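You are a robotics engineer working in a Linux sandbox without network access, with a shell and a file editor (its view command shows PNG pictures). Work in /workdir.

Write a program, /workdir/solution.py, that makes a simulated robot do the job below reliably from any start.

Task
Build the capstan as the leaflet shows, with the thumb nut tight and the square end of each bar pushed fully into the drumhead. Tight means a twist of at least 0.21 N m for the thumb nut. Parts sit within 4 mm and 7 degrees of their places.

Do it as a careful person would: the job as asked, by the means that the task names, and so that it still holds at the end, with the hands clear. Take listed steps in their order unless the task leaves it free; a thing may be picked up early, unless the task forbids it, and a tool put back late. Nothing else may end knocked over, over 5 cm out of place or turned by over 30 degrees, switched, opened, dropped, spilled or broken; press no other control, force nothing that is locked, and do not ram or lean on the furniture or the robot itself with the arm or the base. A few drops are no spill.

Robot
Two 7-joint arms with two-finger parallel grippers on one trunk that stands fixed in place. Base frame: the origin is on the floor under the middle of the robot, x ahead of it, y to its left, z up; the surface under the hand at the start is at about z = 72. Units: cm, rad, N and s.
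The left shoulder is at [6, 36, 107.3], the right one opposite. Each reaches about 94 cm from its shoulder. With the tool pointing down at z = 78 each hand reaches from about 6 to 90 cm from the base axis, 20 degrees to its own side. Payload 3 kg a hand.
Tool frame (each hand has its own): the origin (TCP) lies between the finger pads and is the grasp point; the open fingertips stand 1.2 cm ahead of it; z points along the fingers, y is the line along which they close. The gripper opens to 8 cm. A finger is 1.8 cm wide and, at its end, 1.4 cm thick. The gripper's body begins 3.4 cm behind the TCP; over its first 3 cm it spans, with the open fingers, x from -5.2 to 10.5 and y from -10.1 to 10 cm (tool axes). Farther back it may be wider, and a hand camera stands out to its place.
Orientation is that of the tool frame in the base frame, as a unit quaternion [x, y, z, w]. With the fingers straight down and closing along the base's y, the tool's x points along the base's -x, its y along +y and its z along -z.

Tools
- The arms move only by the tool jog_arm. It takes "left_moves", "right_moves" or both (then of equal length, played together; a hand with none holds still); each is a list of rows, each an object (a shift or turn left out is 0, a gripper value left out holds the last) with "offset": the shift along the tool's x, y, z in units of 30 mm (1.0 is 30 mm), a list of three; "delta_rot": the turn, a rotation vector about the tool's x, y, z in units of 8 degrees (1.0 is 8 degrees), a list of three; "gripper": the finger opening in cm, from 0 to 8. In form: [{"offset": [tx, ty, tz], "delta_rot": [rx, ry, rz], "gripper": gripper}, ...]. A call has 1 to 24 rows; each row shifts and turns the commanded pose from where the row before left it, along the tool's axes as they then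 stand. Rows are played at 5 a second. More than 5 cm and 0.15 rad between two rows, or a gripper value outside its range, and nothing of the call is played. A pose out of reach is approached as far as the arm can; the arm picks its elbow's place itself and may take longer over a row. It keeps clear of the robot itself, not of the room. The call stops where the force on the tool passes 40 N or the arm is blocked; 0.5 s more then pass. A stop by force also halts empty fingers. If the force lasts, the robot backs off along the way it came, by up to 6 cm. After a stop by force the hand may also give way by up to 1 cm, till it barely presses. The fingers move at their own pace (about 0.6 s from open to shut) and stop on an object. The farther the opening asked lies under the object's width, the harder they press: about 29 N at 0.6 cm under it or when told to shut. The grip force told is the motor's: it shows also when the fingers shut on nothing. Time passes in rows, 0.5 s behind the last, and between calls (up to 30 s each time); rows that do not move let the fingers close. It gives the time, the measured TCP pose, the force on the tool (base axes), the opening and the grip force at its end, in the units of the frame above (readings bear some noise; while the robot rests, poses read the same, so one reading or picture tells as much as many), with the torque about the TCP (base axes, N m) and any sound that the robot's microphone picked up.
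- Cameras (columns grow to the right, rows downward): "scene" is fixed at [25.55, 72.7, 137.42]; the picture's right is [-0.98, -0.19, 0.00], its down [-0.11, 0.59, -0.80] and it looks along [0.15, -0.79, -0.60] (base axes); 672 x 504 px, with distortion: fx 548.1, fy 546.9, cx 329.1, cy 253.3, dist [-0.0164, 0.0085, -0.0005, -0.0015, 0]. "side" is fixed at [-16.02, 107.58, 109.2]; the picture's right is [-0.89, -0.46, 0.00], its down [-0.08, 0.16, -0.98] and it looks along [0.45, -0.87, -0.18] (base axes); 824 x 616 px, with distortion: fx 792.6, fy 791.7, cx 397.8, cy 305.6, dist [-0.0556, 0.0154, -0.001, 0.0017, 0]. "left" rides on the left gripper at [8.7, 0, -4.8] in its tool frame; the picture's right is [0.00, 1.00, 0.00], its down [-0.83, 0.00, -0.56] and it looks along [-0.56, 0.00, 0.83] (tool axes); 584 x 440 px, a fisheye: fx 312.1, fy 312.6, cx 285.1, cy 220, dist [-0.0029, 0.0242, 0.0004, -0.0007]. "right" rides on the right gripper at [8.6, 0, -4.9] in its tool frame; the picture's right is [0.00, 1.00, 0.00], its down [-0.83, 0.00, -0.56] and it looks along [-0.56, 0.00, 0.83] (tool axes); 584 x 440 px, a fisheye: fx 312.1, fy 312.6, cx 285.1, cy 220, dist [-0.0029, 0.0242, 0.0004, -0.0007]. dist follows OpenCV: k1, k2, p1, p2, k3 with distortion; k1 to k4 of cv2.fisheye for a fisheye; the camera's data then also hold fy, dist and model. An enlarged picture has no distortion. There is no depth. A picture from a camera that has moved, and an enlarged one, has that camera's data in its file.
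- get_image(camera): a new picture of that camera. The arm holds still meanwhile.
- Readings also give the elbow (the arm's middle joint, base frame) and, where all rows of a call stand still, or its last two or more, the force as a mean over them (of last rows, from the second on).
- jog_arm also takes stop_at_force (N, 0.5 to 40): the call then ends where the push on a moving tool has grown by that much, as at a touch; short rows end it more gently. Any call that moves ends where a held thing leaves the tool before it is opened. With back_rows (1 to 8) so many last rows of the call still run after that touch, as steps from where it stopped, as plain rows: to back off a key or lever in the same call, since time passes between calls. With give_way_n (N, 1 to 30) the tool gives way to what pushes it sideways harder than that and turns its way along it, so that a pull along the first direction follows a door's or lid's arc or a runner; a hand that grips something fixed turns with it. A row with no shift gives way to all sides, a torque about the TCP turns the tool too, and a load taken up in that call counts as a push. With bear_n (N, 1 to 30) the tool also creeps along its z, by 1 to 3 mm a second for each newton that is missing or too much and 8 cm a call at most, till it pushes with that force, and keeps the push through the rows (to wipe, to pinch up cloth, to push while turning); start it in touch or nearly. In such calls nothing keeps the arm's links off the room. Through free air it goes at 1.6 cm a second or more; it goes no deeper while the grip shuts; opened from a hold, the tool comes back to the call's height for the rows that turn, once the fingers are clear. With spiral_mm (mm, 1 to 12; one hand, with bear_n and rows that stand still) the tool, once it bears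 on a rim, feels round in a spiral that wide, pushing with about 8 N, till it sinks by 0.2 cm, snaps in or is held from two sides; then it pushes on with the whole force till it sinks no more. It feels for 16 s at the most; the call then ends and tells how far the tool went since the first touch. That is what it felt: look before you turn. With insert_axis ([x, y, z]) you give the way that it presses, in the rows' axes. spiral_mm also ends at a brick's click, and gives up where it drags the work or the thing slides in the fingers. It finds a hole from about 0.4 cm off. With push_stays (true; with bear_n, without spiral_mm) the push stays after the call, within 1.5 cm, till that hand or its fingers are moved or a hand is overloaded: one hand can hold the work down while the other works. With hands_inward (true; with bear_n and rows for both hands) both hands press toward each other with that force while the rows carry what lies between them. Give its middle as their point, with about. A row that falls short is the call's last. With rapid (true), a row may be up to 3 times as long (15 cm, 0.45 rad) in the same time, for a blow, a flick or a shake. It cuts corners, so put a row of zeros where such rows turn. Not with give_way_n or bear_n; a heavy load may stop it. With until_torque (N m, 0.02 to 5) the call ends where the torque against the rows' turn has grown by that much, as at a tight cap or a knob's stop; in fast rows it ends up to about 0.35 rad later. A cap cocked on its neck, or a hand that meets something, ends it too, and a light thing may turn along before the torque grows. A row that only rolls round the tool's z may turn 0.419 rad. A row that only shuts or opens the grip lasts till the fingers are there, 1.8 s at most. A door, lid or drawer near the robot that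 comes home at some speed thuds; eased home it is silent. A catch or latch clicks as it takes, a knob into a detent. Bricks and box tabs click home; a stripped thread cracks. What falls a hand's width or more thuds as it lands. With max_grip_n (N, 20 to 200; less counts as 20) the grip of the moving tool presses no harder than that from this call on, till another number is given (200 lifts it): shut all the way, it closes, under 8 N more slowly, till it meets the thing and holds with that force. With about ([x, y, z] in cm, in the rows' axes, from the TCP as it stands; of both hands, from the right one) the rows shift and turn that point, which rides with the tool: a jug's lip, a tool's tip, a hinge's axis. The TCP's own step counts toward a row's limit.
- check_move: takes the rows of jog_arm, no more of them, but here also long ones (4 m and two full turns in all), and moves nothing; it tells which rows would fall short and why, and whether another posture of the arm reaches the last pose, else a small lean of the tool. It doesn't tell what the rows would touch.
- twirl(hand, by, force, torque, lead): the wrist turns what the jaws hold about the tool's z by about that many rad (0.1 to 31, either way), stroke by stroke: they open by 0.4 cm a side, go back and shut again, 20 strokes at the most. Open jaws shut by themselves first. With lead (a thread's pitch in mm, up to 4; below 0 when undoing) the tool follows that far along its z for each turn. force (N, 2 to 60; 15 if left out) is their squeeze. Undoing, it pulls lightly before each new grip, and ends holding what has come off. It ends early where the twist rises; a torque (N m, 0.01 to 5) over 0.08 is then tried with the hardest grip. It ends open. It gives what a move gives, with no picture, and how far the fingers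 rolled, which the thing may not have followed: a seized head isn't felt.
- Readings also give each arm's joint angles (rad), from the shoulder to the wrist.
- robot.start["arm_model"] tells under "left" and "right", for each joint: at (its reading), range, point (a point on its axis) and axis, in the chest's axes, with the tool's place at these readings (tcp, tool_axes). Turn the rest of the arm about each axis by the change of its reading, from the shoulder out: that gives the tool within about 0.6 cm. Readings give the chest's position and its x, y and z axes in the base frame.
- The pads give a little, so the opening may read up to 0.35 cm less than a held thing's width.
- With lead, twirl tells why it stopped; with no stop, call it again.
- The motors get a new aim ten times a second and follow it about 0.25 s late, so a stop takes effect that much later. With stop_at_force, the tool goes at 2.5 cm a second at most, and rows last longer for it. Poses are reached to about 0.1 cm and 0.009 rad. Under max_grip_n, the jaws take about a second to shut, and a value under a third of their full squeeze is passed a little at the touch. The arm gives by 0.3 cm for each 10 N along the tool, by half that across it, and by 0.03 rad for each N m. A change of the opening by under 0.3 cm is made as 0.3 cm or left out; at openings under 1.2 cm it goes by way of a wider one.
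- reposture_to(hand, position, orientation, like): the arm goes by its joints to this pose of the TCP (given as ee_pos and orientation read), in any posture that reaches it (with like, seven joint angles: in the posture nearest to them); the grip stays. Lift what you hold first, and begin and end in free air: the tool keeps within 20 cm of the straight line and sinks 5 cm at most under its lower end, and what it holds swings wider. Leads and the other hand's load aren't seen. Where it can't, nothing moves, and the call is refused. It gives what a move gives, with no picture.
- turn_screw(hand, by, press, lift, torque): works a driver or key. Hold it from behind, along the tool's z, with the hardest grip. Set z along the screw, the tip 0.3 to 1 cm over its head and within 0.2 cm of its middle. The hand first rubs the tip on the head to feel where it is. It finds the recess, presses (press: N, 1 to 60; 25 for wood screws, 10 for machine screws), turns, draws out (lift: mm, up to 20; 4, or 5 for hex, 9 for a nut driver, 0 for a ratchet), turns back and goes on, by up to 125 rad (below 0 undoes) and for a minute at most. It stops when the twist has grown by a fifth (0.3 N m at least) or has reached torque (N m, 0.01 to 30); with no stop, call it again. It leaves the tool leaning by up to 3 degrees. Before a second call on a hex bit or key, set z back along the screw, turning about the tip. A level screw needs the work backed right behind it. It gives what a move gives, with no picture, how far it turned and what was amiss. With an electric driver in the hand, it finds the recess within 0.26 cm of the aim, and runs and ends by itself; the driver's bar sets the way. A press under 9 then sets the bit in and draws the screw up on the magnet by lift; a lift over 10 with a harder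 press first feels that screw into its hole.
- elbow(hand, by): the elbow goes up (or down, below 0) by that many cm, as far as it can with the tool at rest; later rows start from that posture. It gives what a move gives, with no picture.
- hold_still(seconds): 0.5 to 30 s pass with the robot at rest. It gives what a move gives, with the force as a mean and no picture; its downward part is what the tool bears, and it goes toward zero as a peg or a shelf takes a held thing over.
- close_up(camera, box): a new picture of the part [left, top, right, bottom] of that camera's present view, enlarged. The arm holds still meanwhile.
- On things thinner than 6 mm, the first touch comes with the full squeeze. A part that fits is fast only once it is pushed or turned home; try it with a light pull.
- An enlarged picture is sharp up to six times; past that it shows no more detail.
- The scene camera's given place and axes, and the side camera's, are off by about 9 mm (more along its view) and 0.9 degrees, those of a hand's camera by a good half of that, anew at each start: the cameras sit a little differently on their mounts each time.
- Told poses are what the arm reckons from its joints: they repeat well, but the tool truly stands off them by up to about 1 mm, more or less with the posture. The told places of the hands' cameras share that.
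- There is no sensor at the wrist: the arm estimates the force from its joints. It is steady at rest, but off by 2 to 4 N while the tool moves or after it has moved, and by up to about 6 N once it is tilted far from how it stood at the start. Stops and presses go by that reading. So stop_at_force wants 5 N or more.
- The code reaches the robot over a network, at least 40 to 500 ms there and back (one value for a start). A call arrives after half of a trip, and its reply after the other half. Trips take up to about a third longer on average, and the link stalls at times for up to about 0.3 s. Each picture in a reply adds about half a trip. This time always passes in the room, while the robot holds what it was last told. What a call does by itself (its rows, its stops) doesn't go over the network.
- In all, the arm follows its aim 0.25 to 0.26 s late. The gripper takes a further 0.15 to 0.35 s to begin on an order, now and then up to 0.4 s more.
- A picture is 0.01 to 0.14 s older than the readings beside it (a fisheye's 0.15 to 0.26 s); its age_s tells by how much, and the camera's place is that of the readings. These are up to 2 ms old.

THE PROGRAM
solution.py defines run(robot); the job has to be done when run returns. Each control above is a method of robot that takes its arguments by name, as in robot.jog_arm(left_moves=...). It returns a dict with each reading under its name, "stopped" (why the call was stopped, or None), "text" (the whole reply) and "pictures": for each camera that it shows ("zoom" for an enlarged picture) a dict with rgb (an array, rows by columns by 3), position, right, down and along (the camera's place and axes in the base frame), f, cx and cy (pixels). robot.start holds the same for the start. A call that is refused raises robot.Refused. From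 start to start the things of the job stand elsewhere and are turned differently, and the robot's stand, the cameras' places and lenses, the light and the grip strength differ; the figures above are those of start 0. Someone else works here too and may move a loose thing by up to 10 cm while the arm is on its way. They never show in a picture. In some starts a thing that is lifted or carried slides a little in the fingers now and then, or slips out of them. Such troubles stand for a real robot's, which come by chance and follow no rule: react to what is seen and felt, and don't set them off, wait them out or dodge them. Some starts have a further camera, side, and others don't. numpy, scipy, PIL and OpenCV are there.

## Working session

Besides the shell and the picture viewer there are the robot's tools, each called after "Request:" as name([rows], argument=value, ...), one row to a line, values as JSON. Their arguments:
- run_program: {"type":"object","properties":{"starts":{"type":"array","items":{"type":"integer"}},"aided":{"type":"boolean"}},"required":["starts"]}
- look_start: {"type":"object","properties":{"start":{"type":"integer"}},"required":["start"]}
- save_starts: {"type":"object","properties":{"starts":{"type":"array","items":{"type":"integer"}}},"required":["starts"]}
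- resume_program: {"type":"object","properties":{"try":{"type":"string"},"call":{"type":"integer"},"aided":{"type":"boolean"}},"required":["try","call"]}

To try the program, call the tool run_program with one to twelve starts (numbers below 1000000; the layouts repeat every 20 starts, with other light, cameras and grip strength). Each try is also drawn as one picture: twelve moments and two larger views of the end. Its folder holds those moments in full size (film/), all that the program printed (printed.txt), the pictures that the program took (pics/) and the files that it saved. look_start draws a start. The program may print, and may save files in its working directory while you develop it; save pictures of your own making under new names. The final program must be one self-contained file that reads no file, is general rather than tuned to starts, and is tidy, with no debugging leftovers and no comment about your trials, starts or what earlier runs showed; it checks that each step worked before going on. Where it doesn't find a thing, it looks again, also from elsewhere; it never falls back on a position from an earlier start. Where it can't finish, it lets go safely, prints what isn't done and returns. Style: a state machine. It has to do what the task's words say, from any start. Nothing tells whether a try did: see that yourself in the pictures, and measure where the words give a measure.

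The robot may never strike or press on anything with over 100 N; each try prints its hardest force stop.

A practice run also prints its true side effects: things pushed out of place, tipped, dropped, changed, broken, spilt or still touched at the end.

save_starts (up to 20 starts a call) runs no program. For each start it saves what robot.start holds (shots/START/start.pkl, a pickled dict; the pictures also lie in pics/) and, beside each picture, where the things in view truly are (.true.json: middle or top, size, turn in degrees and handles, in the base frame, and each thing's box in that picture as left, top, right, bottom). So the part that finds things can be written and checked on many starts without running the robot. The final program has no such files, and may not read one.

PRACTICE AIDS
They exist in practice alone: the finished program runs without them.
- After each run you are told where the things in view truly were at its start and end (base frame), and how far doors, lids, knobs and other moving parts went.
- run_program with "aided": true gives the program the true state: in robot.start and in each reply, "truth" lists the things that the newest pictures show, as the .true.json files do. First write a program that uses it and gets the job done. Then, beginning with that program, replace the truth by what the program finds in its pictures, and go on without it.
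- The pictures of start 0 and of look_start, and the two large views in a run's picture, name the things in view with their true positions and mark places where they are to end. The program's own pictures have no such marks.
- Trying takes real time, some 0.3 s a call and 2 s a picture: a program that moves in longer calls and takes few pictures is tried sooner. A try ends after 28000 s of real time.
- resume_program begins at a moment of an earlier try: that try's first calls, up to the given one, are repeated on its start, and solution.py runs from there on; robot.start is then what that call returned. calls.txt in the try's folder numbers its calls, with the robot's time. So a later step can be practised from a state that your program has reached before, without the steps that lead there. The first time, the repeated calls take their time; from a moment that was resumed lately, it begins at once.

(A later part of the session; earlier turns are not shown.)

```bash
cd /workdir; ls; ls src dev; wc -l src/*.py; cat dev/build.sh; cat src/h_job.py
```

```text
dev
m1.png
m2.png
m3.png
m_scene.png
pics
runs
shots
solution.py
src
start0
dev:
D0left.pkl
D0right.pkl
base0.py
build.sh
dv.py
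e_hand_old.py
g_job_old.py
h_job_old2.py
hooks.py
kin.py
mont.py
res.py
shapefit.py
skip.py
t1.py
t10.py
t11.py
t12.py
t13.py
t14.py
t15.py
t16.py
t17.py
t18.py
t19.py
t2.py
t20.py
t21.py
t22.py
t23.py
t24.py
t25.py
t26.py
t27.py
t28.py
t29.py
t3.py
t30.py
t31.py
t4.py
t5.py
t6.py
t7.py
t8.py
t9.py
x1.py
x2.py
x3.py

src:
a_geometry.py
b_fit.py
c_parts.py
d_search.py
e_hand.py
f_bench.py
g_grips.py
h_job.py
  268 src/a_geometry.py
  153 src/b_fit.py
   64 src/c_parts.py
  186 src/d_search.py
  258 src/e_hand.py
  186 src/f_bench.py
  116 src/g_grips.py
  447 src/h_job.py
 1678 total
#!/bin/sh
# usage: build.sh [extra files]
cd /workdir; cat src/[a-y]_*.py "$@" > solution.py; python3 -c "import ast;ast.parse(open('/workdir/solution.py').read())"; wc -l solution.py


# ----------------------------------------------------------------------------
# The job
# ----------------------------------------------------------------------------

class State(Enum):
    FIND_BARREL = auto()
    CALIBRATE = auto()
    SURVEY = auto()
    CHOOSE = auto()
    MEASURE = auto()
    GRASP = auto()
    CARRY = auto()
    SET_DOWN = auto()
    SEAT_WHELP = auto()
    SEAT_DRUMHEAD = auto()
    START_NUT = auto()
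    TIGHTEN_NUT = auto()
    PUSH_BAR = auto()
    CHECK = auto()
    INSPECT = auto()
    RECOVER = auto()
    GIVE_UP = auto()
    FINISH = auto()


FITTING_STATES = {WHELPS: State.SEAT_WHELP, DRUMHEADS: State.SEAT_DRUMHEAD, NUTS: State.START_NUT, BARS: State.PUSH_BAR}

# Where the wide pictures are taken from: ahead of and beside the mat's middle, and the tilt.
LOOKOUTS = ((0, 0, 25), (-8, -6, 25), (6, 6, 10), (-8, 6, 10), (6, -6, 25))

# How a part may have slid between the fingers, in the tool frame.
SLIDES = [shift(x, 0, z) @ turn(Y, pitch) for x, z, pitch in (
    (0.5, 0, 0), (-0.5, 0, 0), (0, 0.4, 0), (0, 0.8, 0), (0, 0, 8), (0, 0, -8), (0, 0.3, 16), (0, 0.3, -16))]

NUT_TORQUE, NUT_LEAD = 0.3, 1.25
WORTH_A_MOVE = 3.0
MOST_TROUBLES = 12


class Job:
    """The state machine; each state is the method of its name and returns the next state."""

    def __init__(self, robot):
        readings = dict(robot.start)
        self.hands = [Hand(robot, readings, side) for side in ("left", "right")]
        self.hand = self.hands[0]
        self.bench = self.place = self.part = self.rest = self.retreat = None
        self.views, self.letdowns = [], []
        self.troubles = self.overviews = self.moves = 0

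    def run(self, state=State.FIND_BARREL):
        while state is not None:
            try:
                state = getattr(self, state.name.lower())()
            except Trouble as trouble:
                print(f"{state.name}: {trouble}")
                self.troubles += 1
                state = State.RECOVER if self.troubles < MOST_TROUBLES else State.GIVE_UP

    # ---- moving and looking ----

    def use(self, hand):
        """Make a hand the working one, and park the other."""
        if hand is not self.hand:
            self.hand.park()
            self.hand = hand
        next(other for other in self.hands if other is not hand).park()
        return hand

    def overview(self, x, y):
        """A wide picture from each hand; each new call takes them from somewhere else."""
        ahead, aside, tilt = LOOKOUTS[self.overviews % len(LOOKOUTS)]
        self.overviews += 1
        for hand in sorted(self.hands, key=lambda hand: hand.arm.sign * hand.pose[1, 3]):
            lookout = stance((x + ahead, y + aside + 19 * hand.arm.sign, 106), 0, tilt)
            hand.travel(hand.over(lookout, FREE_LEVEL), opening=None if hand.load else 8)
        return [hand.look() for hand in self.hands]

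    def look_at(self, point, swerve, radius):
        """An enlarged picture of a point, taken from swerve degrees beside the arm's own direction."""
        hand = self.hand
        yaw = hand.arm.bearing(point) + swerve * hand.arm.sign
        tools = [(abs(more) / 30 + abs(tilt + 8) / 30, hand.camera_stance(point, yaw + more, tilt, 24))
                 for tilt in (-8, 8, 25) for more in (0, 20, -20, -40)]
        _, tool = min(tools, key=lambda item: item[0] + 4 * hand.arm.strain(item[1]))
        hand.travel(tool, opening=8)
        return hand.look(point + radius * np.r_[np.eye(3), -np.eye(3)])

    def sight_load(self):
        """Measure how the part sits in the fingers."""
        hand = self.hand
        part = hand.held
        view = hand.look(np.r_[part.points + 0.8, part.points - 0.8])
        around = [view.fingers, *self.bench.built()]
        if refit([view], part, around, (0.15, 0.04, 0.15, 0.5, 2, 0.7), SLIDES, view.tool) < 0.25:
            raise Trouble("the part is not seen in the fingers")
        hand.load.pose = inverse(view.tool) @ part.pose
        return view

    def sight_barrel(self):
        """Measure where the barrel stands, as the working hand sees it."""
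        hand, bench = self.hand, self.bench
        view = hand.look(bench.barrel.points)
        if not bench.track_barrel([view], [view.fingers, *([hand.held] if hand.load else [])], 0.5):
            raise Trouble("the barrel is no longer where it was")
        return view

    # ---- getting to know the bench ----

    def find_barrel(self):
        views = self.overview(54, 0)
        mat = find_mat(views)
        barrel = search_barrel(views, mat, [])
        self.bench = Bench(barrel, mat)
        self.overviews = 0
        return State.CALIBRATE

    def calibrate(self):
        """Find how each camera truly sits on its hand, from pictures all round the barrel."""
        barrel = self.bench.barrel
        for hand in self.hands[::-1]:
            self.use(hand)
            point = barrel.position + 3 * Z
            views = []
            for yaw, tilt in ((80, -8), (80, 25), (0, 25), (0, -8), (-80, -8), (-80, 25), (-160, 20), (-160, 0)):
                tool = hand.camera_stance(point, hand.arm.bearing(point) + yaw * hand.arm.sign, tilt, 25)
                if hand.arm.strain(tool) < 1.5 and len(views) < 6:
                    hand.travel(tool)
                    views.append(hand.look(barrel.points))
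            if calibrate_camera(hand, views, barrel) < 0.6:
                self.bench = None
                raise Trouble(f"the pictures from the {hand.side} hand do not agree")
        return State.SURVEY

    def survey(self):
        """Look over the bench for the barrel and the loose parts."""
        bench = self.bench
        views = self.overview(*bench.mat.middle[:2])
        if self.place is None:
            bench.mat = find_mat(views)
        bench.follow_barrel(views)
        bench.take_stock(views)
        return State.CHOOSE

    # ---- taking a part ----

    def choose(self):
        """Pick the next place of the leaflet, a part for it and the hand that looks at that part."""
        bench = self.bench
        empty = [place for place in bench.places if not place.filled]
        if not empty:
            return State.FINISH
        kind = empty[0].kind
        places, parts = [place for place in empty if place.kind is kind], bench.loose[kind]
        if not parts:
            return State.SURVEY if self.overviews < 2 * len(LOOKOUTS) else State.GIVE_UP
        grip = FITTING_GRIPS[kind][0]
        puts = np.array([[fitting_strain(hand, bench, place, grip) for place in places] for hand in self.hands])
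        takes = np.array([[np.exp(hand.arm.stretch(stance(part.middle, 0)) / 8 - 8) + hand.reluctance(part.middle)
                           for part in parts] for hand in self.hands])
        costs = np.minimum(puts[:, :, None], 2 * WORTH_A_MOVE) + takes[:, None, :]
        doubts = [sum(np.linalg.norm(part.middle - point) < 2.5 for point in self.letdowns) for part in parts]
        pairs = zip(*linear_sum_assignment(costs.min(0) + 10 * np.array(doubts)))
        row, column = min(pairs, key=lambda pair: 100 * doubts[pair[1]] + np.linalg.norm(
            parts[pair[1]].middle - bench.barrel.position))
        self.place, self.part = places[row], parts[column]
        self.use(self.hands[np.argmin(takes[:, column])])
        return State.MEASURE

    def measure(self):
        """Find the chosen part's pose from two sides."""
        bench, part, kind = self.bench, self.part, self.place.kind
        others, point = bench.things(but=part), part.middle
        first = -25 * (sum(np.linalg.norm(point - letdown) < 2.5 for letdown in self.letdowns) % 3)
        self.views = []
        for swerve in (first, first + 75):
            self.views.append(self.look_at(point, swerve, kind.radius + 2.5))
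            if not guess_poses(self.views, kind, point, bench.built()):
                return self.forget_part()
        share, found = locate(self.views, kind, point, bench.built(), others)
        if share < 0.42:
            return self.forget_part()
        part.pose, part.shape = found.pose, found.shape
        bench.loose[kind] = [body for body in bench.loose[kind]
                             if body is part or np.linalg.norm((body.middle - part.middle)[:2]) > 1.5]
        if kind is BARS:
            part.pose = max((part.pose @ turn(X, roll) for roll in range(0, 360, 90)), key=lambda place: place[2, 2])
        return State.GRASP

    def forget_part(self):
        """The part isn't where it was thought to be, so others may have moved too."""
        self.letdowns.append(self.part.middle)
        self.bench.loose[self.place.kind].remove(self.part)
        return State.CHOOSE

    def grasp(self):
        """Take the part so that it can be fitted, or else so that it can be set down better."""
        bench, part, kind = self.bench, self.part, self.place.kind
        others = bench.things(but=part)
        cost, hand, grip = best_fitting(self.hands, bench, self.place, part, others)
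        move = best_move(self.hands, bench, self.place, part, others) if cost > WORTH_A_MOVE + 2 * self.moves else None
        self.rest = None
        if move:
            hand, grip, self.rest = move
        elif cost >= OUT_OF_REACH:
            self.letdowns.append(part.middle)
            raise Trouble(f"the {kind.name} cannot be taken as it lies")
        self.use(hand)
        hand.travel(part.pose @ grip.tool @ shift(z=-3.5), opening=grip.width + 3.5)
        view = hand.look(part.points)
        around = [view.fingers, *others]
        fit([view, *self.views], part, around, (0.2, 0.2, 0.2, 2, 2, 2), 0.4)
        if fit([view], part, around, (0.08, 0.08, 0.03, 0.1, 0.1, 0.1), 0.2) < 0.3:
            raise Trouble(f"the {kind.name} is no longer where it was")
        tool = part.pose @ grip.tool
        hand.go(tool @ shift(z=-2.2), opening=grip.width + SPARE_OPENING)
        if hand.feel(tool, 10):
            raise Trouble("the fingers met something")
        load = Body(kind.shape, inverse(hand.pose) @ part.pose)
        hand.set_fingers(0)
        if abs(hand.opening - grip.width) > 0.3:
            raise Trouble(f"the fingers missed the {kind.name}")
        hand.load, hand.grip = load, grip
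        bench.loose[kind].remove(part)
        if part.shape is WHELP_IN_HOLDER:
            bench.stands.append(Body(HOLDER, part.pose))
        if kind is BARS and clearance(part, bench.built()) < 0:
            hand.go(part.pose @ shift(HOLE_DEPTH + 0.5) @ grip.tool, step=0.4)
        hand.go(shift(z=2) @ hand.aim, step=1.0)
        return State.SET_DOWN if move else State.CARRY

    # ---- putting it in its place ----

    def tool_for(self, offset):
        """The tool pose that has the held part at an offset from its place."""
        hand, seat = self.hand, self.bench.seat(self.place)
        return seat @ offset @ turn(Z, easiest_turn(hand, seat, self.place, hand.load.pose)) @ inverse(hand.load.pose)

    def gap(self):
        """Where the held part is, in the frame of its place."""
        return carry(inverse(self.bench.seat(self.place)), self.hand.held.position)

    def approach(self, *offsets):
        """Bring the held part through the offsets from its place; the last is where to back out to."""
        tools = [self.tool_for(offset) for offset in offsets]
        self.hand.go(*tools[:-1], tools[-1], step=1.5)
        self.retreat = tools[-1]

    def insert(self, goal):
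        """Press the held part down to the goal; where it catches, feel round for the opening."""
        hand = self.hand
        for force in (10, 14):
            hand.feel(self.tool_for(goal), force, 0.2)
            if self.gap()[2] < 0.25:
                return
        hand.play([hand.aim] * 3, bear_n=12, spiral_mm=3, insert_axis=(-hand.pose[2, :3]).tolist())
        if self.gap()[2] > 0.25:
            raise Trouble(f"the {self.place.kind.name} does not go in")

    def let_go(self, spare):
        hand = self.hand
        hand.load = self.retreat = None
        hand.set_fingers(hand.opening + spare)
        hand.go(hand.aim @ shift(z=-2.5), step=1.0)

    def carry(self):
        """Bring the part to where its place is in view, and see that it still sits well enough in the fingers."""
        hand, kind = self.hand, self.place.kind
        lookouts = {WHELPS: [shift(1.0)], DRUMHEADS: [shift()], NUTS: [shift()],
                    BARS: [shift(HOLE_DEPTH + 1.0, aside) for aside in (2.2, -2.2)]}[kind]
        lookout = min((self.tool_for(offset) for offset in lookouts), key=hand.arm.stretch)
        back = {DRUMHEADS: 7.0, NUTS: 3.0}.get(kind, 0.0)
        hand.travel(hand.over(pose(back * unit(lookout[:3, 0] * (-1, -1, 0))) @ lookout, FREE_LEVEL))
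        self.views = [self.sight_load(), self.sight_barrel()]
        self.rest = None
        return FITTING_STATES[kind] if sits_well(hand, self.bench, self.place, self.tool_for(UPRIGHT)) else State.SET_DOWN

    def set_down(self):
        """Stand the held part on a free spot of the mat, to take it anew."""
        hand, bench, kind = self.hand, self.bench, self.place.kind
        self.moves += 1
        if self.rest is None:
            self.rest = best_rest(self.hands, hand, bench, self.place)
        hand.travel(shift(z=2) @ self.rest @ inverse(hand.load.pose))
        self.sight_load()
        tool = self.rest @ inverse(hand.load.pose)
        hand.go(shift(z=0.6) @ tool, step=1.0)
        hand.feel(tool, 6, 0.15)
        self.part, self.rest = hand.held, None
        bench.loose[kind].append(self.part)
        self.let_go(SPARE_OPENING)
        return State.MEASURE

    def seat_whelp(self):
        self.hand.go(self.tool_for(shift(1.0, 0, 2.0)))
        self.sight_load()
        self.sight_barrel()
        self.approach(shift(0.3, 0, 1.8), shift(-0.02, 0, 1.6))
        self.insert(shift(-0.02))
        self.let_go(0.65)
        return State.CHECK

    def seat_drumhead(self):
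        """The bar holes show how the hexagon inside is turned."""
        hand = self.hand
        turned, strength = hole_yaw(self.views[:1], hand.held, [])
        if strength < 0.02:
            raise Trouble("the bar holes of the drumhead are not seen")
        hand.load.pose = hand.load.pose @ turn(Z, turned)
        hand.go(self.tool_for(shift(z=5.5)), step=2.5)
        self.sight_load()
        self.approach(shift(z=4.4))
        self.insert(UPRIGHT)
        self.let_go(1.8)
        return State.CHECK

    def start_nut(self):
        """Set the nut lightly on the end of the stud."""
        self.hand.go(self.tool_for(shift(z=2.0)), step=2.5)
        self.sight_load()
        self.approach(shift(z=1.3))
        for _ in range(2):
            self.hand.feel(self.tool_for(UPRIGHT), 6, 0.15)
            if self.gap()[2] < 0.9:
                return State.TIGHTEN_NUT
        raise Trouble("the thumb nut does not go onto the stud")

    def tighten_nut(self):
        """Run the nut down until the twist reaches the torque."""
        hand = self.hand
        hand.load = self.retreat = None
        for by in (20, 25):
            stopped = hand.call("twirl", hand=hand.side, by=by, force=25, torque=NUT_TORQUE, lead=NUT_LEAD)
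            if stopped:
                break
        self.place.tight = "rose to the torque" in str(stopped)
        if not self.place.tight:
            raise Trouble("the thumb nut does not come tight")
        self.let_go(1.0)
        return State.CHECK

    def push_bar(self):
        """Push the square end into its hole; where it butts against the rim, try a little higher or lower."""
        hand = self.hand
        self.bench.find_holes(self.views[1], [hand.held])
        self.approach(shift(HOLE_DEPTH + 0.8, 0, 3.0), shift(HOLE_DEPTH + 0.8), shift(HOLE_DEPTH + 0.5, 0, 0.08))
        for aside, up in ((0, 0.08), (0, 0.25), (0, -0.1), (0, 0.42), (0.2, 0.15), (-0.2, 0.15), (0, -0.27)):
            hand.go(self.tool_for(shift(HOLE_DEPTH + 0.35, aside, up)), step=0.4)
            goal = self.tool_for(shift(-0.4, aside, up))
            before = np.inf
            while self.gap()[0] < before - 0.1:
                before = self.gap()[0]
                hand.feel(goal, 6, 0.14)
                goal = pose(-(self.gap()[0] + 0.4) * self.bench.seat(self.place)[:3, 0]) @ hand.aim
                if self.gap()[0] < 0.1:
                    break
            if self.gap()[0] < 0.45:
                self.let_go(1.0)
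                return State.CHECK
        raise Trouble("the bar does not go in")

    # ---- checking, and getting out of trouble ----

    def check(self):
        """See that the part stays in its place once it has been let go."""
        hand, bench, place = self.hand, self.bench, self.place
        hand.go(hand.aim @ shift(z=-3.0), opening=hand.opening + 3)
        view = hand.look(np.r_[Body(place.kind.shape, bench.seat(place)).points, bench.barrel.points])
        place.filled = True
        if not bench.track_barrel([view], [view.fingers], 0.5) or not place.is_met_by(bench.occupant(place, [view]), bench):
            return State.INSPECT
        self.troubles = self.overviews = self.moves = 0
        for each in self.hands:
            each.doubt = 0.0
        step_done = all(other.filled for other in bench.places if other.kind is place.kind)
        return State.INSPECT if step_done and place.kind in (WHELPS, BARS) else State.CHOOSE

    def inspect(self):
        """Look the capstan over from two sides; a part that isn't home is taken out and fitted again."""
        bench, kind = self.bench, self.place.kind
        point = bench.barrel.position + (9 if kind in (BARS, NUTS) else 6) * Z
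        self.use(min(self.hands, key=lambda hand: hand.arm.stretch(stance(point, 0))))
        self.views = [self.look_at(point, swerve, 13 if kind is BARS else 9) for swerve in (55, -45)]
        if not bench.track_barrel(self.views, [], 0.5):
            raise Trouble("the barrel is no longer where it was")
        if kind is BARS:
            bench.find_holes(self.views[1], [])
        astray = []
        for place in bench.places:
            if place.kind is kind:
                part = bench.occupant(place, self.views)
                place.filled = place.is_met_by(part, bench)
                if part and not place.filled:
                    astray.append((place, part))
        for self.place, self.part in astray:
            bench.loose[kind].append(self.part)
        if astray:
            self.troubles += 1
            return State.GRASP if self.troubles < MOST_TROUBLES else State.GIVE_UP
        return State.CHOOSE if all(place.filled for place in bench.places if place.kind is kind) else State.SURVEY

    def back_off(self):
        hand = self.hand
        retreat, self.retreat = self.retreat, None
        if hand.load is None:
            hand.set_fingers(hand.opening + 1)
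            hand.go(hand.aim @ shift(z=-2.0), step=1.0)
        elif retreat is not None:
            hand.go(retreat, step=0.5)

    def recover(self):
        """Back away and look where the barrel is; go on with the part if it is still held, or else take stock anew."""
        if self.bench is None:
            return State.FIND_BARREL
        if self.place is None:
            return State.SURVEY
        self.hand.doubt += 0.5
        self.back_off()
        self.bench.follow_barrel(self.overview(*self.bench.mat.middle[:2]))
        self.use(self.hand)
        if self.hand.load is None:
            return State.INSPECT
        self.rest = None
        return State.CARRY if self.troubles % 3 else State.SET_DOWN

    def give_up(self):
        """Put down what is held and say what is left to do."""
        for step in (self.back_off, self.set_down, self.finish):
            try:
                if self.hand.load or step == self.finish:
                    step()
            except Trouble as trouble:
                print(f"GIVE_UP: {trouble}")
        places = self.bench.places if self.bench else leaflet_places()
        print("Not done:", ", ".join(place.name for place in places if not place.filled))
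        return None

    def finish(self):
        self.hand.park()
        self.use(self.hand)
        return None


def run(robot):
    Job(robot).run()
```

```bash
cd /workdir; cat src/e_hand.py src/f_bench.py
```

```text
# ----------------------------------------------------------------------------
# The arms and hands
# ----------------------------------------------------------------------------

DOWN = np.diag([-1.0, 1.0, -1.0, 1.0])
OUT_OF_REACH = 1000.0
FREE_LEVEL = MAT_LEVEL + 15.0


class Trouble(Exception):
    """A step did not go as planned."""


def stance(position, yaw, tilt=0.0):
    """A tool pose with the fingers down; its camera stands out opposite to yaw and rises with tilt."""
    return pose(position) @ turn(Z, yaw) @ turn(Y, tilt) @ DOWN


def yaw_of(tool):
    return heading(tool[:3, 1]) - 90


class Arm:
    """The joints of one arm: what it can reach, and in which posture."""

    def __init__(self, start, side):
        model = start["arm_model"][side]
        self.sign = 1 if side == "left" else -1
        self.zero, self.points, self.axes = (np.array(model[key], float) for key in ("at", "point", "axis"))
        self.limits = np.array(model["range"]).T + [[0.1], [-0.1]]
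        self.home = pose(model["tcp"], np.array(model["tool_axes"]).T)
        self.chest = pose(start["chest position"], np.array(start["chest axes"]).T)
        self.shoulder = carry(self.chest, self.points[0])

    def chain(self, joints):
        """The tool's pose, and a point on each joint's axis with that axis."""
        link, points, axes = self.chest, [], []
        for point, axis, angle in zip(self.points, self.axes, joints - self.zero):
            points.append(carry(link, point))
            axes.append(link[:3, :3] @ axis)
            rotation = cv2.Rodrigues(axis * angle)[0]
            link = link @ pose(point - rotation @ point, rotation)
        return link @ self.home, np.array(points), np.array(axes)

    def bearing(self, point):
        return heading(point - self.shoulder)

    def stretch(self, tool):
        """The least distance from shoulder to wrist for a tool pose; the straight arm has 71.9."""
        x, y, z = carry(inverse(tool), self.shoulder)
        return np.hypot(np.hypot(x, y) - 8.8, z + 20.7)

    def posture(self, tool):
        """Joint angles for a tool pose, with the elbow upright or else leaning inward; None if there are none."""
        if not 21.8 < self.stretch(tool) < 71.0:
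            return None

        def misses(joints, weight):
            there = self.chain(joints)[0]
            turned = cv2.Rodrigues(there[:3, :3] @ tool[:3, :3].T)[0].ravel()
            return np.r_[(there - tool)[:3, 3], 30 * turned, weight * joints[2]]

        def slopes(joints, weight):
            there, points, axes = self.chain(joints)
            return np.vstack([np.cross(axes, there[:3, 3] - points).T, 30 * axes.T, weight * np.eye(7)[2]])

        bearing = self.bearing(tool[:3, 3])
        roll = wrap(self.sign * (yaw_of(tool) - bearing) + 23) - 23
        joints = np.clip(np.radians([-self.sign * bearing, 15, 0, 115, 0, 45, roll]), *self.limits)
        for weight in (1.0, 0.2):
            result = least_squares(misses, joints, slopes, self.limits, ftol=1e-4, max_nfev=40, args=(weight,))
            joints = result.x
            if np.linalg.norm(result.fun[:6]) < 0.1:
                return joints
        return None

    def strain(self, tool):
        """Near 0 for an easy pose; grows as the arm straightens, folds up or leans."""
        joints = self.posture(tool)
        if joints is None:
            return OUT_OF_REACH
        _, points, _ = self.chain(joints)
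        across = unit(np.cross(points[1] - points[3], points[5] - points[3]))
        stretch = self.stretch(tool)
        return np.exp((stretch - 68.0) / 2) + np.exp((22.0 - stretch) / 2) + 2 * across[2] ** 2


class Hand:
    """One arm with its gripper, its camera and the part that it holds."""

    def __init__(self, robot, readings, side):
        self.robot, self.readings, self.side = robot, readings, side
        self.arm = Arm(robot.start, side)
        self.aim = self.pose
        self.lens = View(robot.start["pictures"][side])
        self.mount = inverse(self.pose) @ self.lens.pose
        self.corner = stance((34, 36 * self.arm.sign, 106), 0)
        self.white = self.load = self.grip = None
        self.doubt = 0.0

    def reading(self, name):
        return np.array(self.readings[f"{self.side}_{name}"], float)

    @property
    def pose(self):
        return pose(self.reading("ee_pos"), Rotation.from_quat(self.reading("orientation")).as_matrix())

    @property
    def opening(self):
        return float(self.reading("grip_width"))

    @property
    def fingers(self):
        return Body(finger_shape(round(max(self.opening, 0.1), 1)), self.pose)

    @property
    def held(self):
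        """The part in the fingers, in the base frame; load has it in the tool frame."""
        return Body(self.load.shape, self.pose @ self.load.pose)

    def reluctance(self, point):
        """Grows near the corner in which the other hand waits, and when this hand has just failed."""
        return self.doubt + np.exp((16 - np.linalg.norm(point[:2] - self.corner[:2, 3] * (1, -1))) / 3)

    def room(self, tool, opening, obstacles):
        """The least gap that the gripper and its camera would leave at a pose."""
        return min(clearance(Body(finger_shape(round(opening, 1)) + PALM, tool), obstacles),
                   clearance(Body([CAMERA], tool @ self.mount), obstacles))

    def lowest(self, tool):
        """The height of the lowest point of the gripper and its load at a pose."""
        points = [carry(self.mount, CAMERA.points), PALM[0].points, self.fingers.shape[0].points]
        if self.load:
            points.append(self.load.points)
        return carry(tool, np.concatenate(points))[:, 2].min()

    def call(self, control, **arguments):
        """Use a control that moves this hand; tells why it stopped early, if it did."""
        try:
            reply = getattr(self.robot, control)(**arguments)
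        except self.robot.Refused as refusal:
            return f"refused: {refusal}"
        self.readings.update(reply)
        self.aim = self.pose
        if self.load and self.opening < self.grip.width - 0.35:
            self.load = None
            raise Trouble(f"the part has slipped out of the {self.side} hand")
        return reply["stopped"]

    def path(self, goals, step):
        """Poses from the present aim through the goals, no further apart than one row may be."""
        poses = [self.aim]
        for goal in goals:
            start = poses[-1]
            way = untwist(inverse(start) @ goal)
            count = np.ceil(max(np.linalg.norm(way[:3]) / step, np.linalg.norm(way[3:]) / min(0.14, step / 10), 1e-3))
            poses += [start @ twist(way * share) for share in np.arange(1, count + 1) / count]
        return poses

    def play(self, poses, opening=None, **options):
        """Lead the tool through the poses; tells why it stopped early, if it did."""
        steps = [untwist(inverse(a) @ b) for a, b in zip(poses, poses[1:])]
        rows = [{"offset": (s[:3] / 3).tolist(), "delta_rot": (np.degrees(s[3:]) / 8).tolist()} for s in steps]
        if opening is not None:
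            rows[0]["gripper"] = float(min(opening, 8.0))
        stopped = None
        for first in range(0, len(rows), 24):
            stopped = stopped or self.call("jog_arm", **{f"{self.side}_moves": rows[first:first + 24]}, **options)
        miss = untwist(inverse(poses[-1]) @ self.pose)
        if not stopped and "bear_n" not in options and np.linalg.norm(miss[:3]) < 0.6:
            self.aim = poses[-1] @ twist(0.25 * miss)
        return stopped

    def arrive(self, goal, stopped):
        if stopped:
            raise Trouble(f"the {self.side} hand was stopped: {stopped}")
        if np.linalg.norm((self.pose - goal)[:3, 3]) > 1.0 or turn_between(self.pose, goal) > 4:
            raise Trouble(f"the {self.side} hand falls short of its goal")

    def go(self, *goals, step=4.5, opening=None):
        """Move in straight lines through free air."""
        poses = self.path(goals, step)
        self.arrive(goals[-1], self.play(poses + poses[-1:], opening))

    def swing(self, goal, floor, splits=4):
        """Move by the joints into a chosen posture, in stages wherever the hand would sag under floor."""
        start, end = self.reading("joint angles"), self.arm.posture(goal)
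        if end is None:
            raise Trouble(f"the {self.side} hand cannot reach its goal")
        passed = [self.arm.chain(joints)[0] for joints in np.linspace(start, end, 11)]
        if splits and min(map(self.lowest, passed)) < floor:
            halfway = stance((self.aim + goal)[:3, 3] / 2, yaw_of(passed[5]))
            self.swing(self.over(halfway, floor + 2), floor, splits - 1)
            self.swing(goal, floor, splits - 1)
        else:
            stopped = self.call("reposture_to", hand=self.side, position=goal[:3, 3].tolist(),
                                orientation=Rotation.from_matrix(goal[:3, :3]).as_quat().tolist(), like=end.tolist())
            if stopped and stopped.startswith("refused"):
                self.go(goal)
            else:
                self.arrive(goal, stopped)

    def over(self, tool, level):
        """The pose raised till all that hangs from the arm is above level, and kept well within reach."""
        raised = shift(z=max(0.0, level - self.lowest(tool))) @ tool
        outward = unit((raised[:3, 3] - self.arm.shoulder) * (1, 1, 0))
        stretch = self.arm.stretch(raised)
        return pose(outward * (np.clip(stretch, 23.5, 69.5) - stretch)) @ raised

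    def travel(self, goal, opening=None):
        """Rise above all that stands on the bench, go across and come down to the goal."""
        start, end = self.over(self.aim, FREE_LEVEL), self.over(goal, FREE_LEVEL)
        if turn_between(start, end) < 20 and np.linalg.norm((end - start)[:3, 3]) < 12:
            self.go(start, end, goal, opening=opening)
            return
        if not np.allclose(start, self.aim, atol=0.2) or abs((opening or self.opening) - self.opening) > 0.4:
            self.go(start, opening=opening)
        self.swing(end, FREE_LEVEL - 1.3)
        if not np.allclose(end, goal, atol=0.2):
            self.go(goal)

    def feel(self, goal, force, step=0.5):
        """Move until the goal is reached or the push has grown by force; true at a touch."""
        return bool(self.play(self.path([goal], step), stop_at_force=force))

    def set_fingers(self, opening):
        self.play([self.aim] * 3, opening)

    def park(self):
        if np.linalg.norm((self.pose - self.corner)[:3, 3]) > 2:
            self.travel(self.corner)

    def camera_stance(self, point, yaw, tilt, distance):
        """The tool pose from which the camera has the point in its middle at that distance."""
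        tool = stance((0, 0, 0), yaw, tilt)
        return pose(point - carry(tool @ self.mount, distance * Z)) @ tool

    def look(self, points=None):
        """A picture from the hand's camera, enlarged to just show the points if there are any."""
        if points is None:
            picture = self.robot.get_image(camera=self.side)["pictures"][self.side]
        else:
            pixels = self.lens.lens(carry(inverse(self.pose @ self.mount), points))
            size = np.array([self.lens.width, self.lens.height]) - 1
            low, high = np.clip(pixels.min(0), 0, size), np.clip(pixels.max(0), 0, size)
            half = np.clip(np.max(high - low) / 2 + 8, 40, size / 2)
            middle = np.clip((low + high) / 2, half, size - half)
            window = [int(value) for value in (*(middle - half), *(middle + half))]
            picture = self.robot.close_up(camera=self.side, box=window)["pictures"]["zoom"]
        view = View(picture)
        view.tool, view.fingers = self.pose, self.fingers
        view.pose = view.tool @ self.mount
        if self.white is None:
            self.white = mat_hue(view)
        view.white = self.white
        return view


# ----------------------------------------------------------------------------
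# What is known of the bench
# ----------------------------------------------------------------------------

HOLE_DEPTH = 2.4
SIXTHS = range(0, 360, 60)


class Place:
    """Where a part belongs, in the barrel's frame; turns are the yaws that it may have there."""

    def __init__(self, kind, name, where, turns=(0,)):
        self.kind, self.name, self.where, self.turns = kind, name, where, turns
        self.filled = False
        self.tight = kind is not NUTS

    def is_met_by(self, part, bench):
        """Whether the part sits here well within the tolerance."""
        if part is None or not self.tight:
            return False
        miss = inverse(bench.seat(self)) @ part.pose
        return np.linalg.norm(miss[:3, 3]) < 0.27 and angle_between(miss[:3, 2], Z) < 5


def leaflet_places():
    """The places in the order of the leaflet's steps."""
    whelp = shift(BARREL_FLAT + 0.03, 0, DECK_TOP)
    bar = shift(DRUM_RADIUS - HOLE_DEPTH, 0, BARREL_TOP + HOLE_LEVEL)
    return [*(Place(WHELPS, f"whelp {n + 1}", turn(Z, yaw) @ whelp) for n, yaw in enumerate(SIXTHS)),
            Place(DRUMHEADS, "drumhead", shift(z=BARREL_TOP), SIXTHS),
            Place(NUTS, "thumb nut", shift(z=BARREL_TOP + HUB_TOP), range(0, 360, 30)),
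            *(Place(BARS, f"bar {n + 1}", turn(Z, yaw) @ bar) for n, yaw in enumerate(SIXTHS))]


def hole_yaw(views, drumhead, others):
    """By how many degrees the bar holes in the rim are turned from the drumhead's x axis."""
    angles = np.radians(np.arange(0, 360, 0.25))
    outward = np.column_stack([np.cos(angles), np.sin(angles), 0 * angles])
    half = round(4 * np.degrees(HOLE_MOUTH / 2 / DRUM_RADIUS))
    score = np.zeros(240)
    for view in views:
        rings = [carry(drumhead.pose, DRUM_RADIUS * outward + (HOLE_LEVEL + z) * Z) for z in (-0.2, 0, 0.15, 0.3)]
        pixels = view.project(np.array(rings))
        light = np.log(view.colours(pixels).sum(-1) + DARK).mean(0)
        sight = rings[1] - view.eye
        facing = -np.sum(unit(sight) * (outward @ drumhead.pose[:3, :3].T), 1)
        free = cast([view.fingers, *others], view.eye, unit(sight))[0] > np.linalg.norm(sight, axis=1)
        seen = ndimage.minimum_filter1d((facing > 0.15) & free & view.shows(pixels).all(0), 25, mode="wrap")
        rise = ndimage.gaussian_filter1d(light, 3, order=1, mode="wrap") * facing * seen
        score += (np.roll(rise, -half) - np.roll(rise, half)).reshape(6, -1).sum(0)
    return wrap(np.argmax(score) / 4, 60), score.max()


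def find_mat(views):
    """The mat as a flat box."""
    corners = []
    for view in views:
        plan = Plan(view, (20, -60), (100, 60))
        mask = cv2.morphologyEx(np.uint8(plan.mask(["mat"])), cv2.MORPH_OPEN, np.ones((9, 9)))
        labels, count = ndimage.label(grown(mask, 6))
        if count:
            patch = (mask > 0) & (labels == 1 + np.argmax(np.bincount(labels.ravel())[1:]))
            spans = [np.nonzero(counts > 0.25 * counts.max())[0][[0, -1]] for counts in (patch.sum(0), patch.sum(1))]
            corners.append(plan.low + CELL * np.transpose(spans))
    if not corners:
        raise Trouble("the mat is not in view")
    low, high = np.concatenate(corners).min(0), np.concatenate(corners).max(0)
    return Body([box(*zip(low, high), (TABLE_LEVEL, MAT_LEVEL), "mat")], np.eye(4))


def search_barrel(views, mat, fitted):
    """The barrel as wide pictures show it, with the parts that have been fitted (given in its frame)."""
    low, high = mat.points[:, :2].min(0), mat.points[:, :2].max(0)
    found = [(0.0, None)]
    for view in views:
        for barrel in spot(Plan(view, low - 8, high + 8), BARRELS):
            for place in (barrel.pose, barrel.pose @ turn(Z, 90)):
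                guess = Body(BARREL, place)
                around = [view.fingers, *(Body(part.shape, place @ part.pose) for part in fitted)]
                found.append((fit([view], guess, around, (1, 1, 0.3, 0, 0, 5), 1.5), guess))
    share, barrel = max(found, key=lambda item: item[0])
    if share < 0.5:
        raise Trouble("the barrel is not in view")
    return barrel


def calibrate_camera(hand, views, barrel):
    """Fit the camera's mount and the barrel's place to views from all round; gives the share of edges found."""
    for reach in (1.5, 0.3):
        mount, place = hand.mount, shift(z=MAT_LEVEL - barrel.position[2]) @ barrel.pose

        def arrange(values):
            hand.mount, barrel.pose = mount @ twist(values[:6]), place @ shift(*values[6:8]) @ turn(Z, values[8])
            for view, play in zip(views, values[9:].reshape(-1, 2)):
                view.pose = view.tool @ hand.mount @ shift(*play)

        spread = [0.5, 0.5, 0.5, 0.01, 0.01, 0.01, 0.7, 0.7, 2.0] + [ARM_PLAY] * (2 * len(views))
        share = adjust([(view, barrel) for view in views], [], arrange, spread, reach)
        barrel.pose = max((barrel.pose, barrel.pose @ turn(Z, 90)), key=lambda place: agreement(
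            views, Body(BARREL[3:4], place), [Body(BARREL[:3], place)]))
    return share


class Bench:
    """The barrel with what has been fitted to it, the mat and the loose parts."""

    def __init__(self, barrel, mat):
        self.barrel, self.mat = barrel, mat
        self.places = leaflet_places()
        self.loose = {kind: [] for kind in (DRUMHEADS, WHELPS, BARS, NUTS)}
        self.stands = []

    @property
    def bounds(self):
        return self.mat.points[:, :2].min(0), self.mat.points[:, :2].max(0)

    def seat(self, place):
        return self.barrel.pose @ place.where

    def built(self, but=None):
        fitted = [place for place in self.places if place.filled and place is not but]
        return [self.barrel] + [Body(place.kind.shape, self.seat(place)) for place in fitted]

    def things(self, but=None):
        """All that stands on the mat, except for one loose part."""
        loose = [body for bodies in self.loose.values() for body in bodies if body is not but]
        return self.built() + self.stands + loose

    def track_barrel(self, views, others, reach):
        """Correct the barrel's pose by the views; false if they don't show it there."""
        barrel = Body(BARREL, self.barrel.pose)
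        seen = fit(views, barrel, [*others, *self.built()[1:]], (reach, reach, 0.15, 0.2, 0.2, 1), reach) > 0.4
        if seen:
            self.barrel = barrel
        return seen

    def follow_barrel(self, views):
        """Make sure of the barrel in wide pictures, and search for it if it has been moved."""
        around = self.built()[1:]
        if max(fit([view], Body(BARREL, self.barrel.pose), around, (0.3, 0.3, 0.3, 0, 0, 1), 0.6) for view in views) < 0.5:
            fitted = [Body(place.kind.shape, place.where) for place in self.places if place.filled]
            found = search_barrel(views, self.mat, fitted).pose
            self.barrel.pose = min((found @ turn(Z, yaw) for yaw in range(0, 360, 90)),
                                   key=lambda place: turn_between(place, self.barrel.pose))

    def find_holes(self, view, others):
        """Put the places of the bars where the drumhead, which has some play on its key, has its holes."""
        seat = next(place for place in self.places if place.kind is DRUMHEADS)
        drumhead = Body(DRUMHEAD, self.seat(seat))
        around = [view.fingers, *others, *self.built(but=seat)]
        fit([view], drumhead, around, (0.1, 0.1, 0.05, 0.2, 0.2, 0), 0.3)
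        turned, strength = hole_yaw([view], drumhead, around)
        if strength > 0.05 and abs(turned) < 7:
            play = inverse(self.barrel.pose) @ drumhead.pose @ turn(Z, turned) @ inverse(seat.where)
            for place, drawn in zip(self.places, leaflet_places()):
                if place.kind is BARS:
                    place.where = play @ drawn.where

    def occupant(self, place, views):
        """The part that the views show in a place or part way in, if there is one."""
        part = Body(place.kind.shape, self.seat(place))
        out = X if place.kind is BARS else Z
        jumps = [pose(out * way) for way in (0.5, 1.0, 1.5)]
        around = [*(view.fingers for view in views[-1:] if len(views) == 1), *self.built(but=place)]
        return part if refit(views, part, around, (0.15, 0.15, 0.15, 2, 2, 2), jumps) > 0.35 else None

    def take_stock(self, views):
        """Note the loose parts that the views show on the mat and the table round it, short of the leaflet."""
        low, high = self.bounds
        plans = [Plan(view, low - (8, 14), high + (5, 14)) for view in views]
        for bodies in self.loose.values():
            bodies.clear()
        for kind, bodies in self.loose.items():
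            if all(place.filled for place in self.places if place.kind is kind):
                continue
            sighted = []
            for plan in plans:
                for body in spot(plan, kind, self.things()):
                    distance = np.linalg.norm(body.middle - plan.eye)
                    if body.middle[0] < high[0] + 3 and all(distance < np.linalg.norm(body.middle - other.eye) + 3 for other in plans):
                        sighted.append((distance, body))
            for _, body in sorted(sighted, key=lambda sighting: sighting[0]):
                if all(np.linalg.norm((body.middle - other.middle)[:2]) > 2.5 for other in bodies):
                    bodies.append(body)
```

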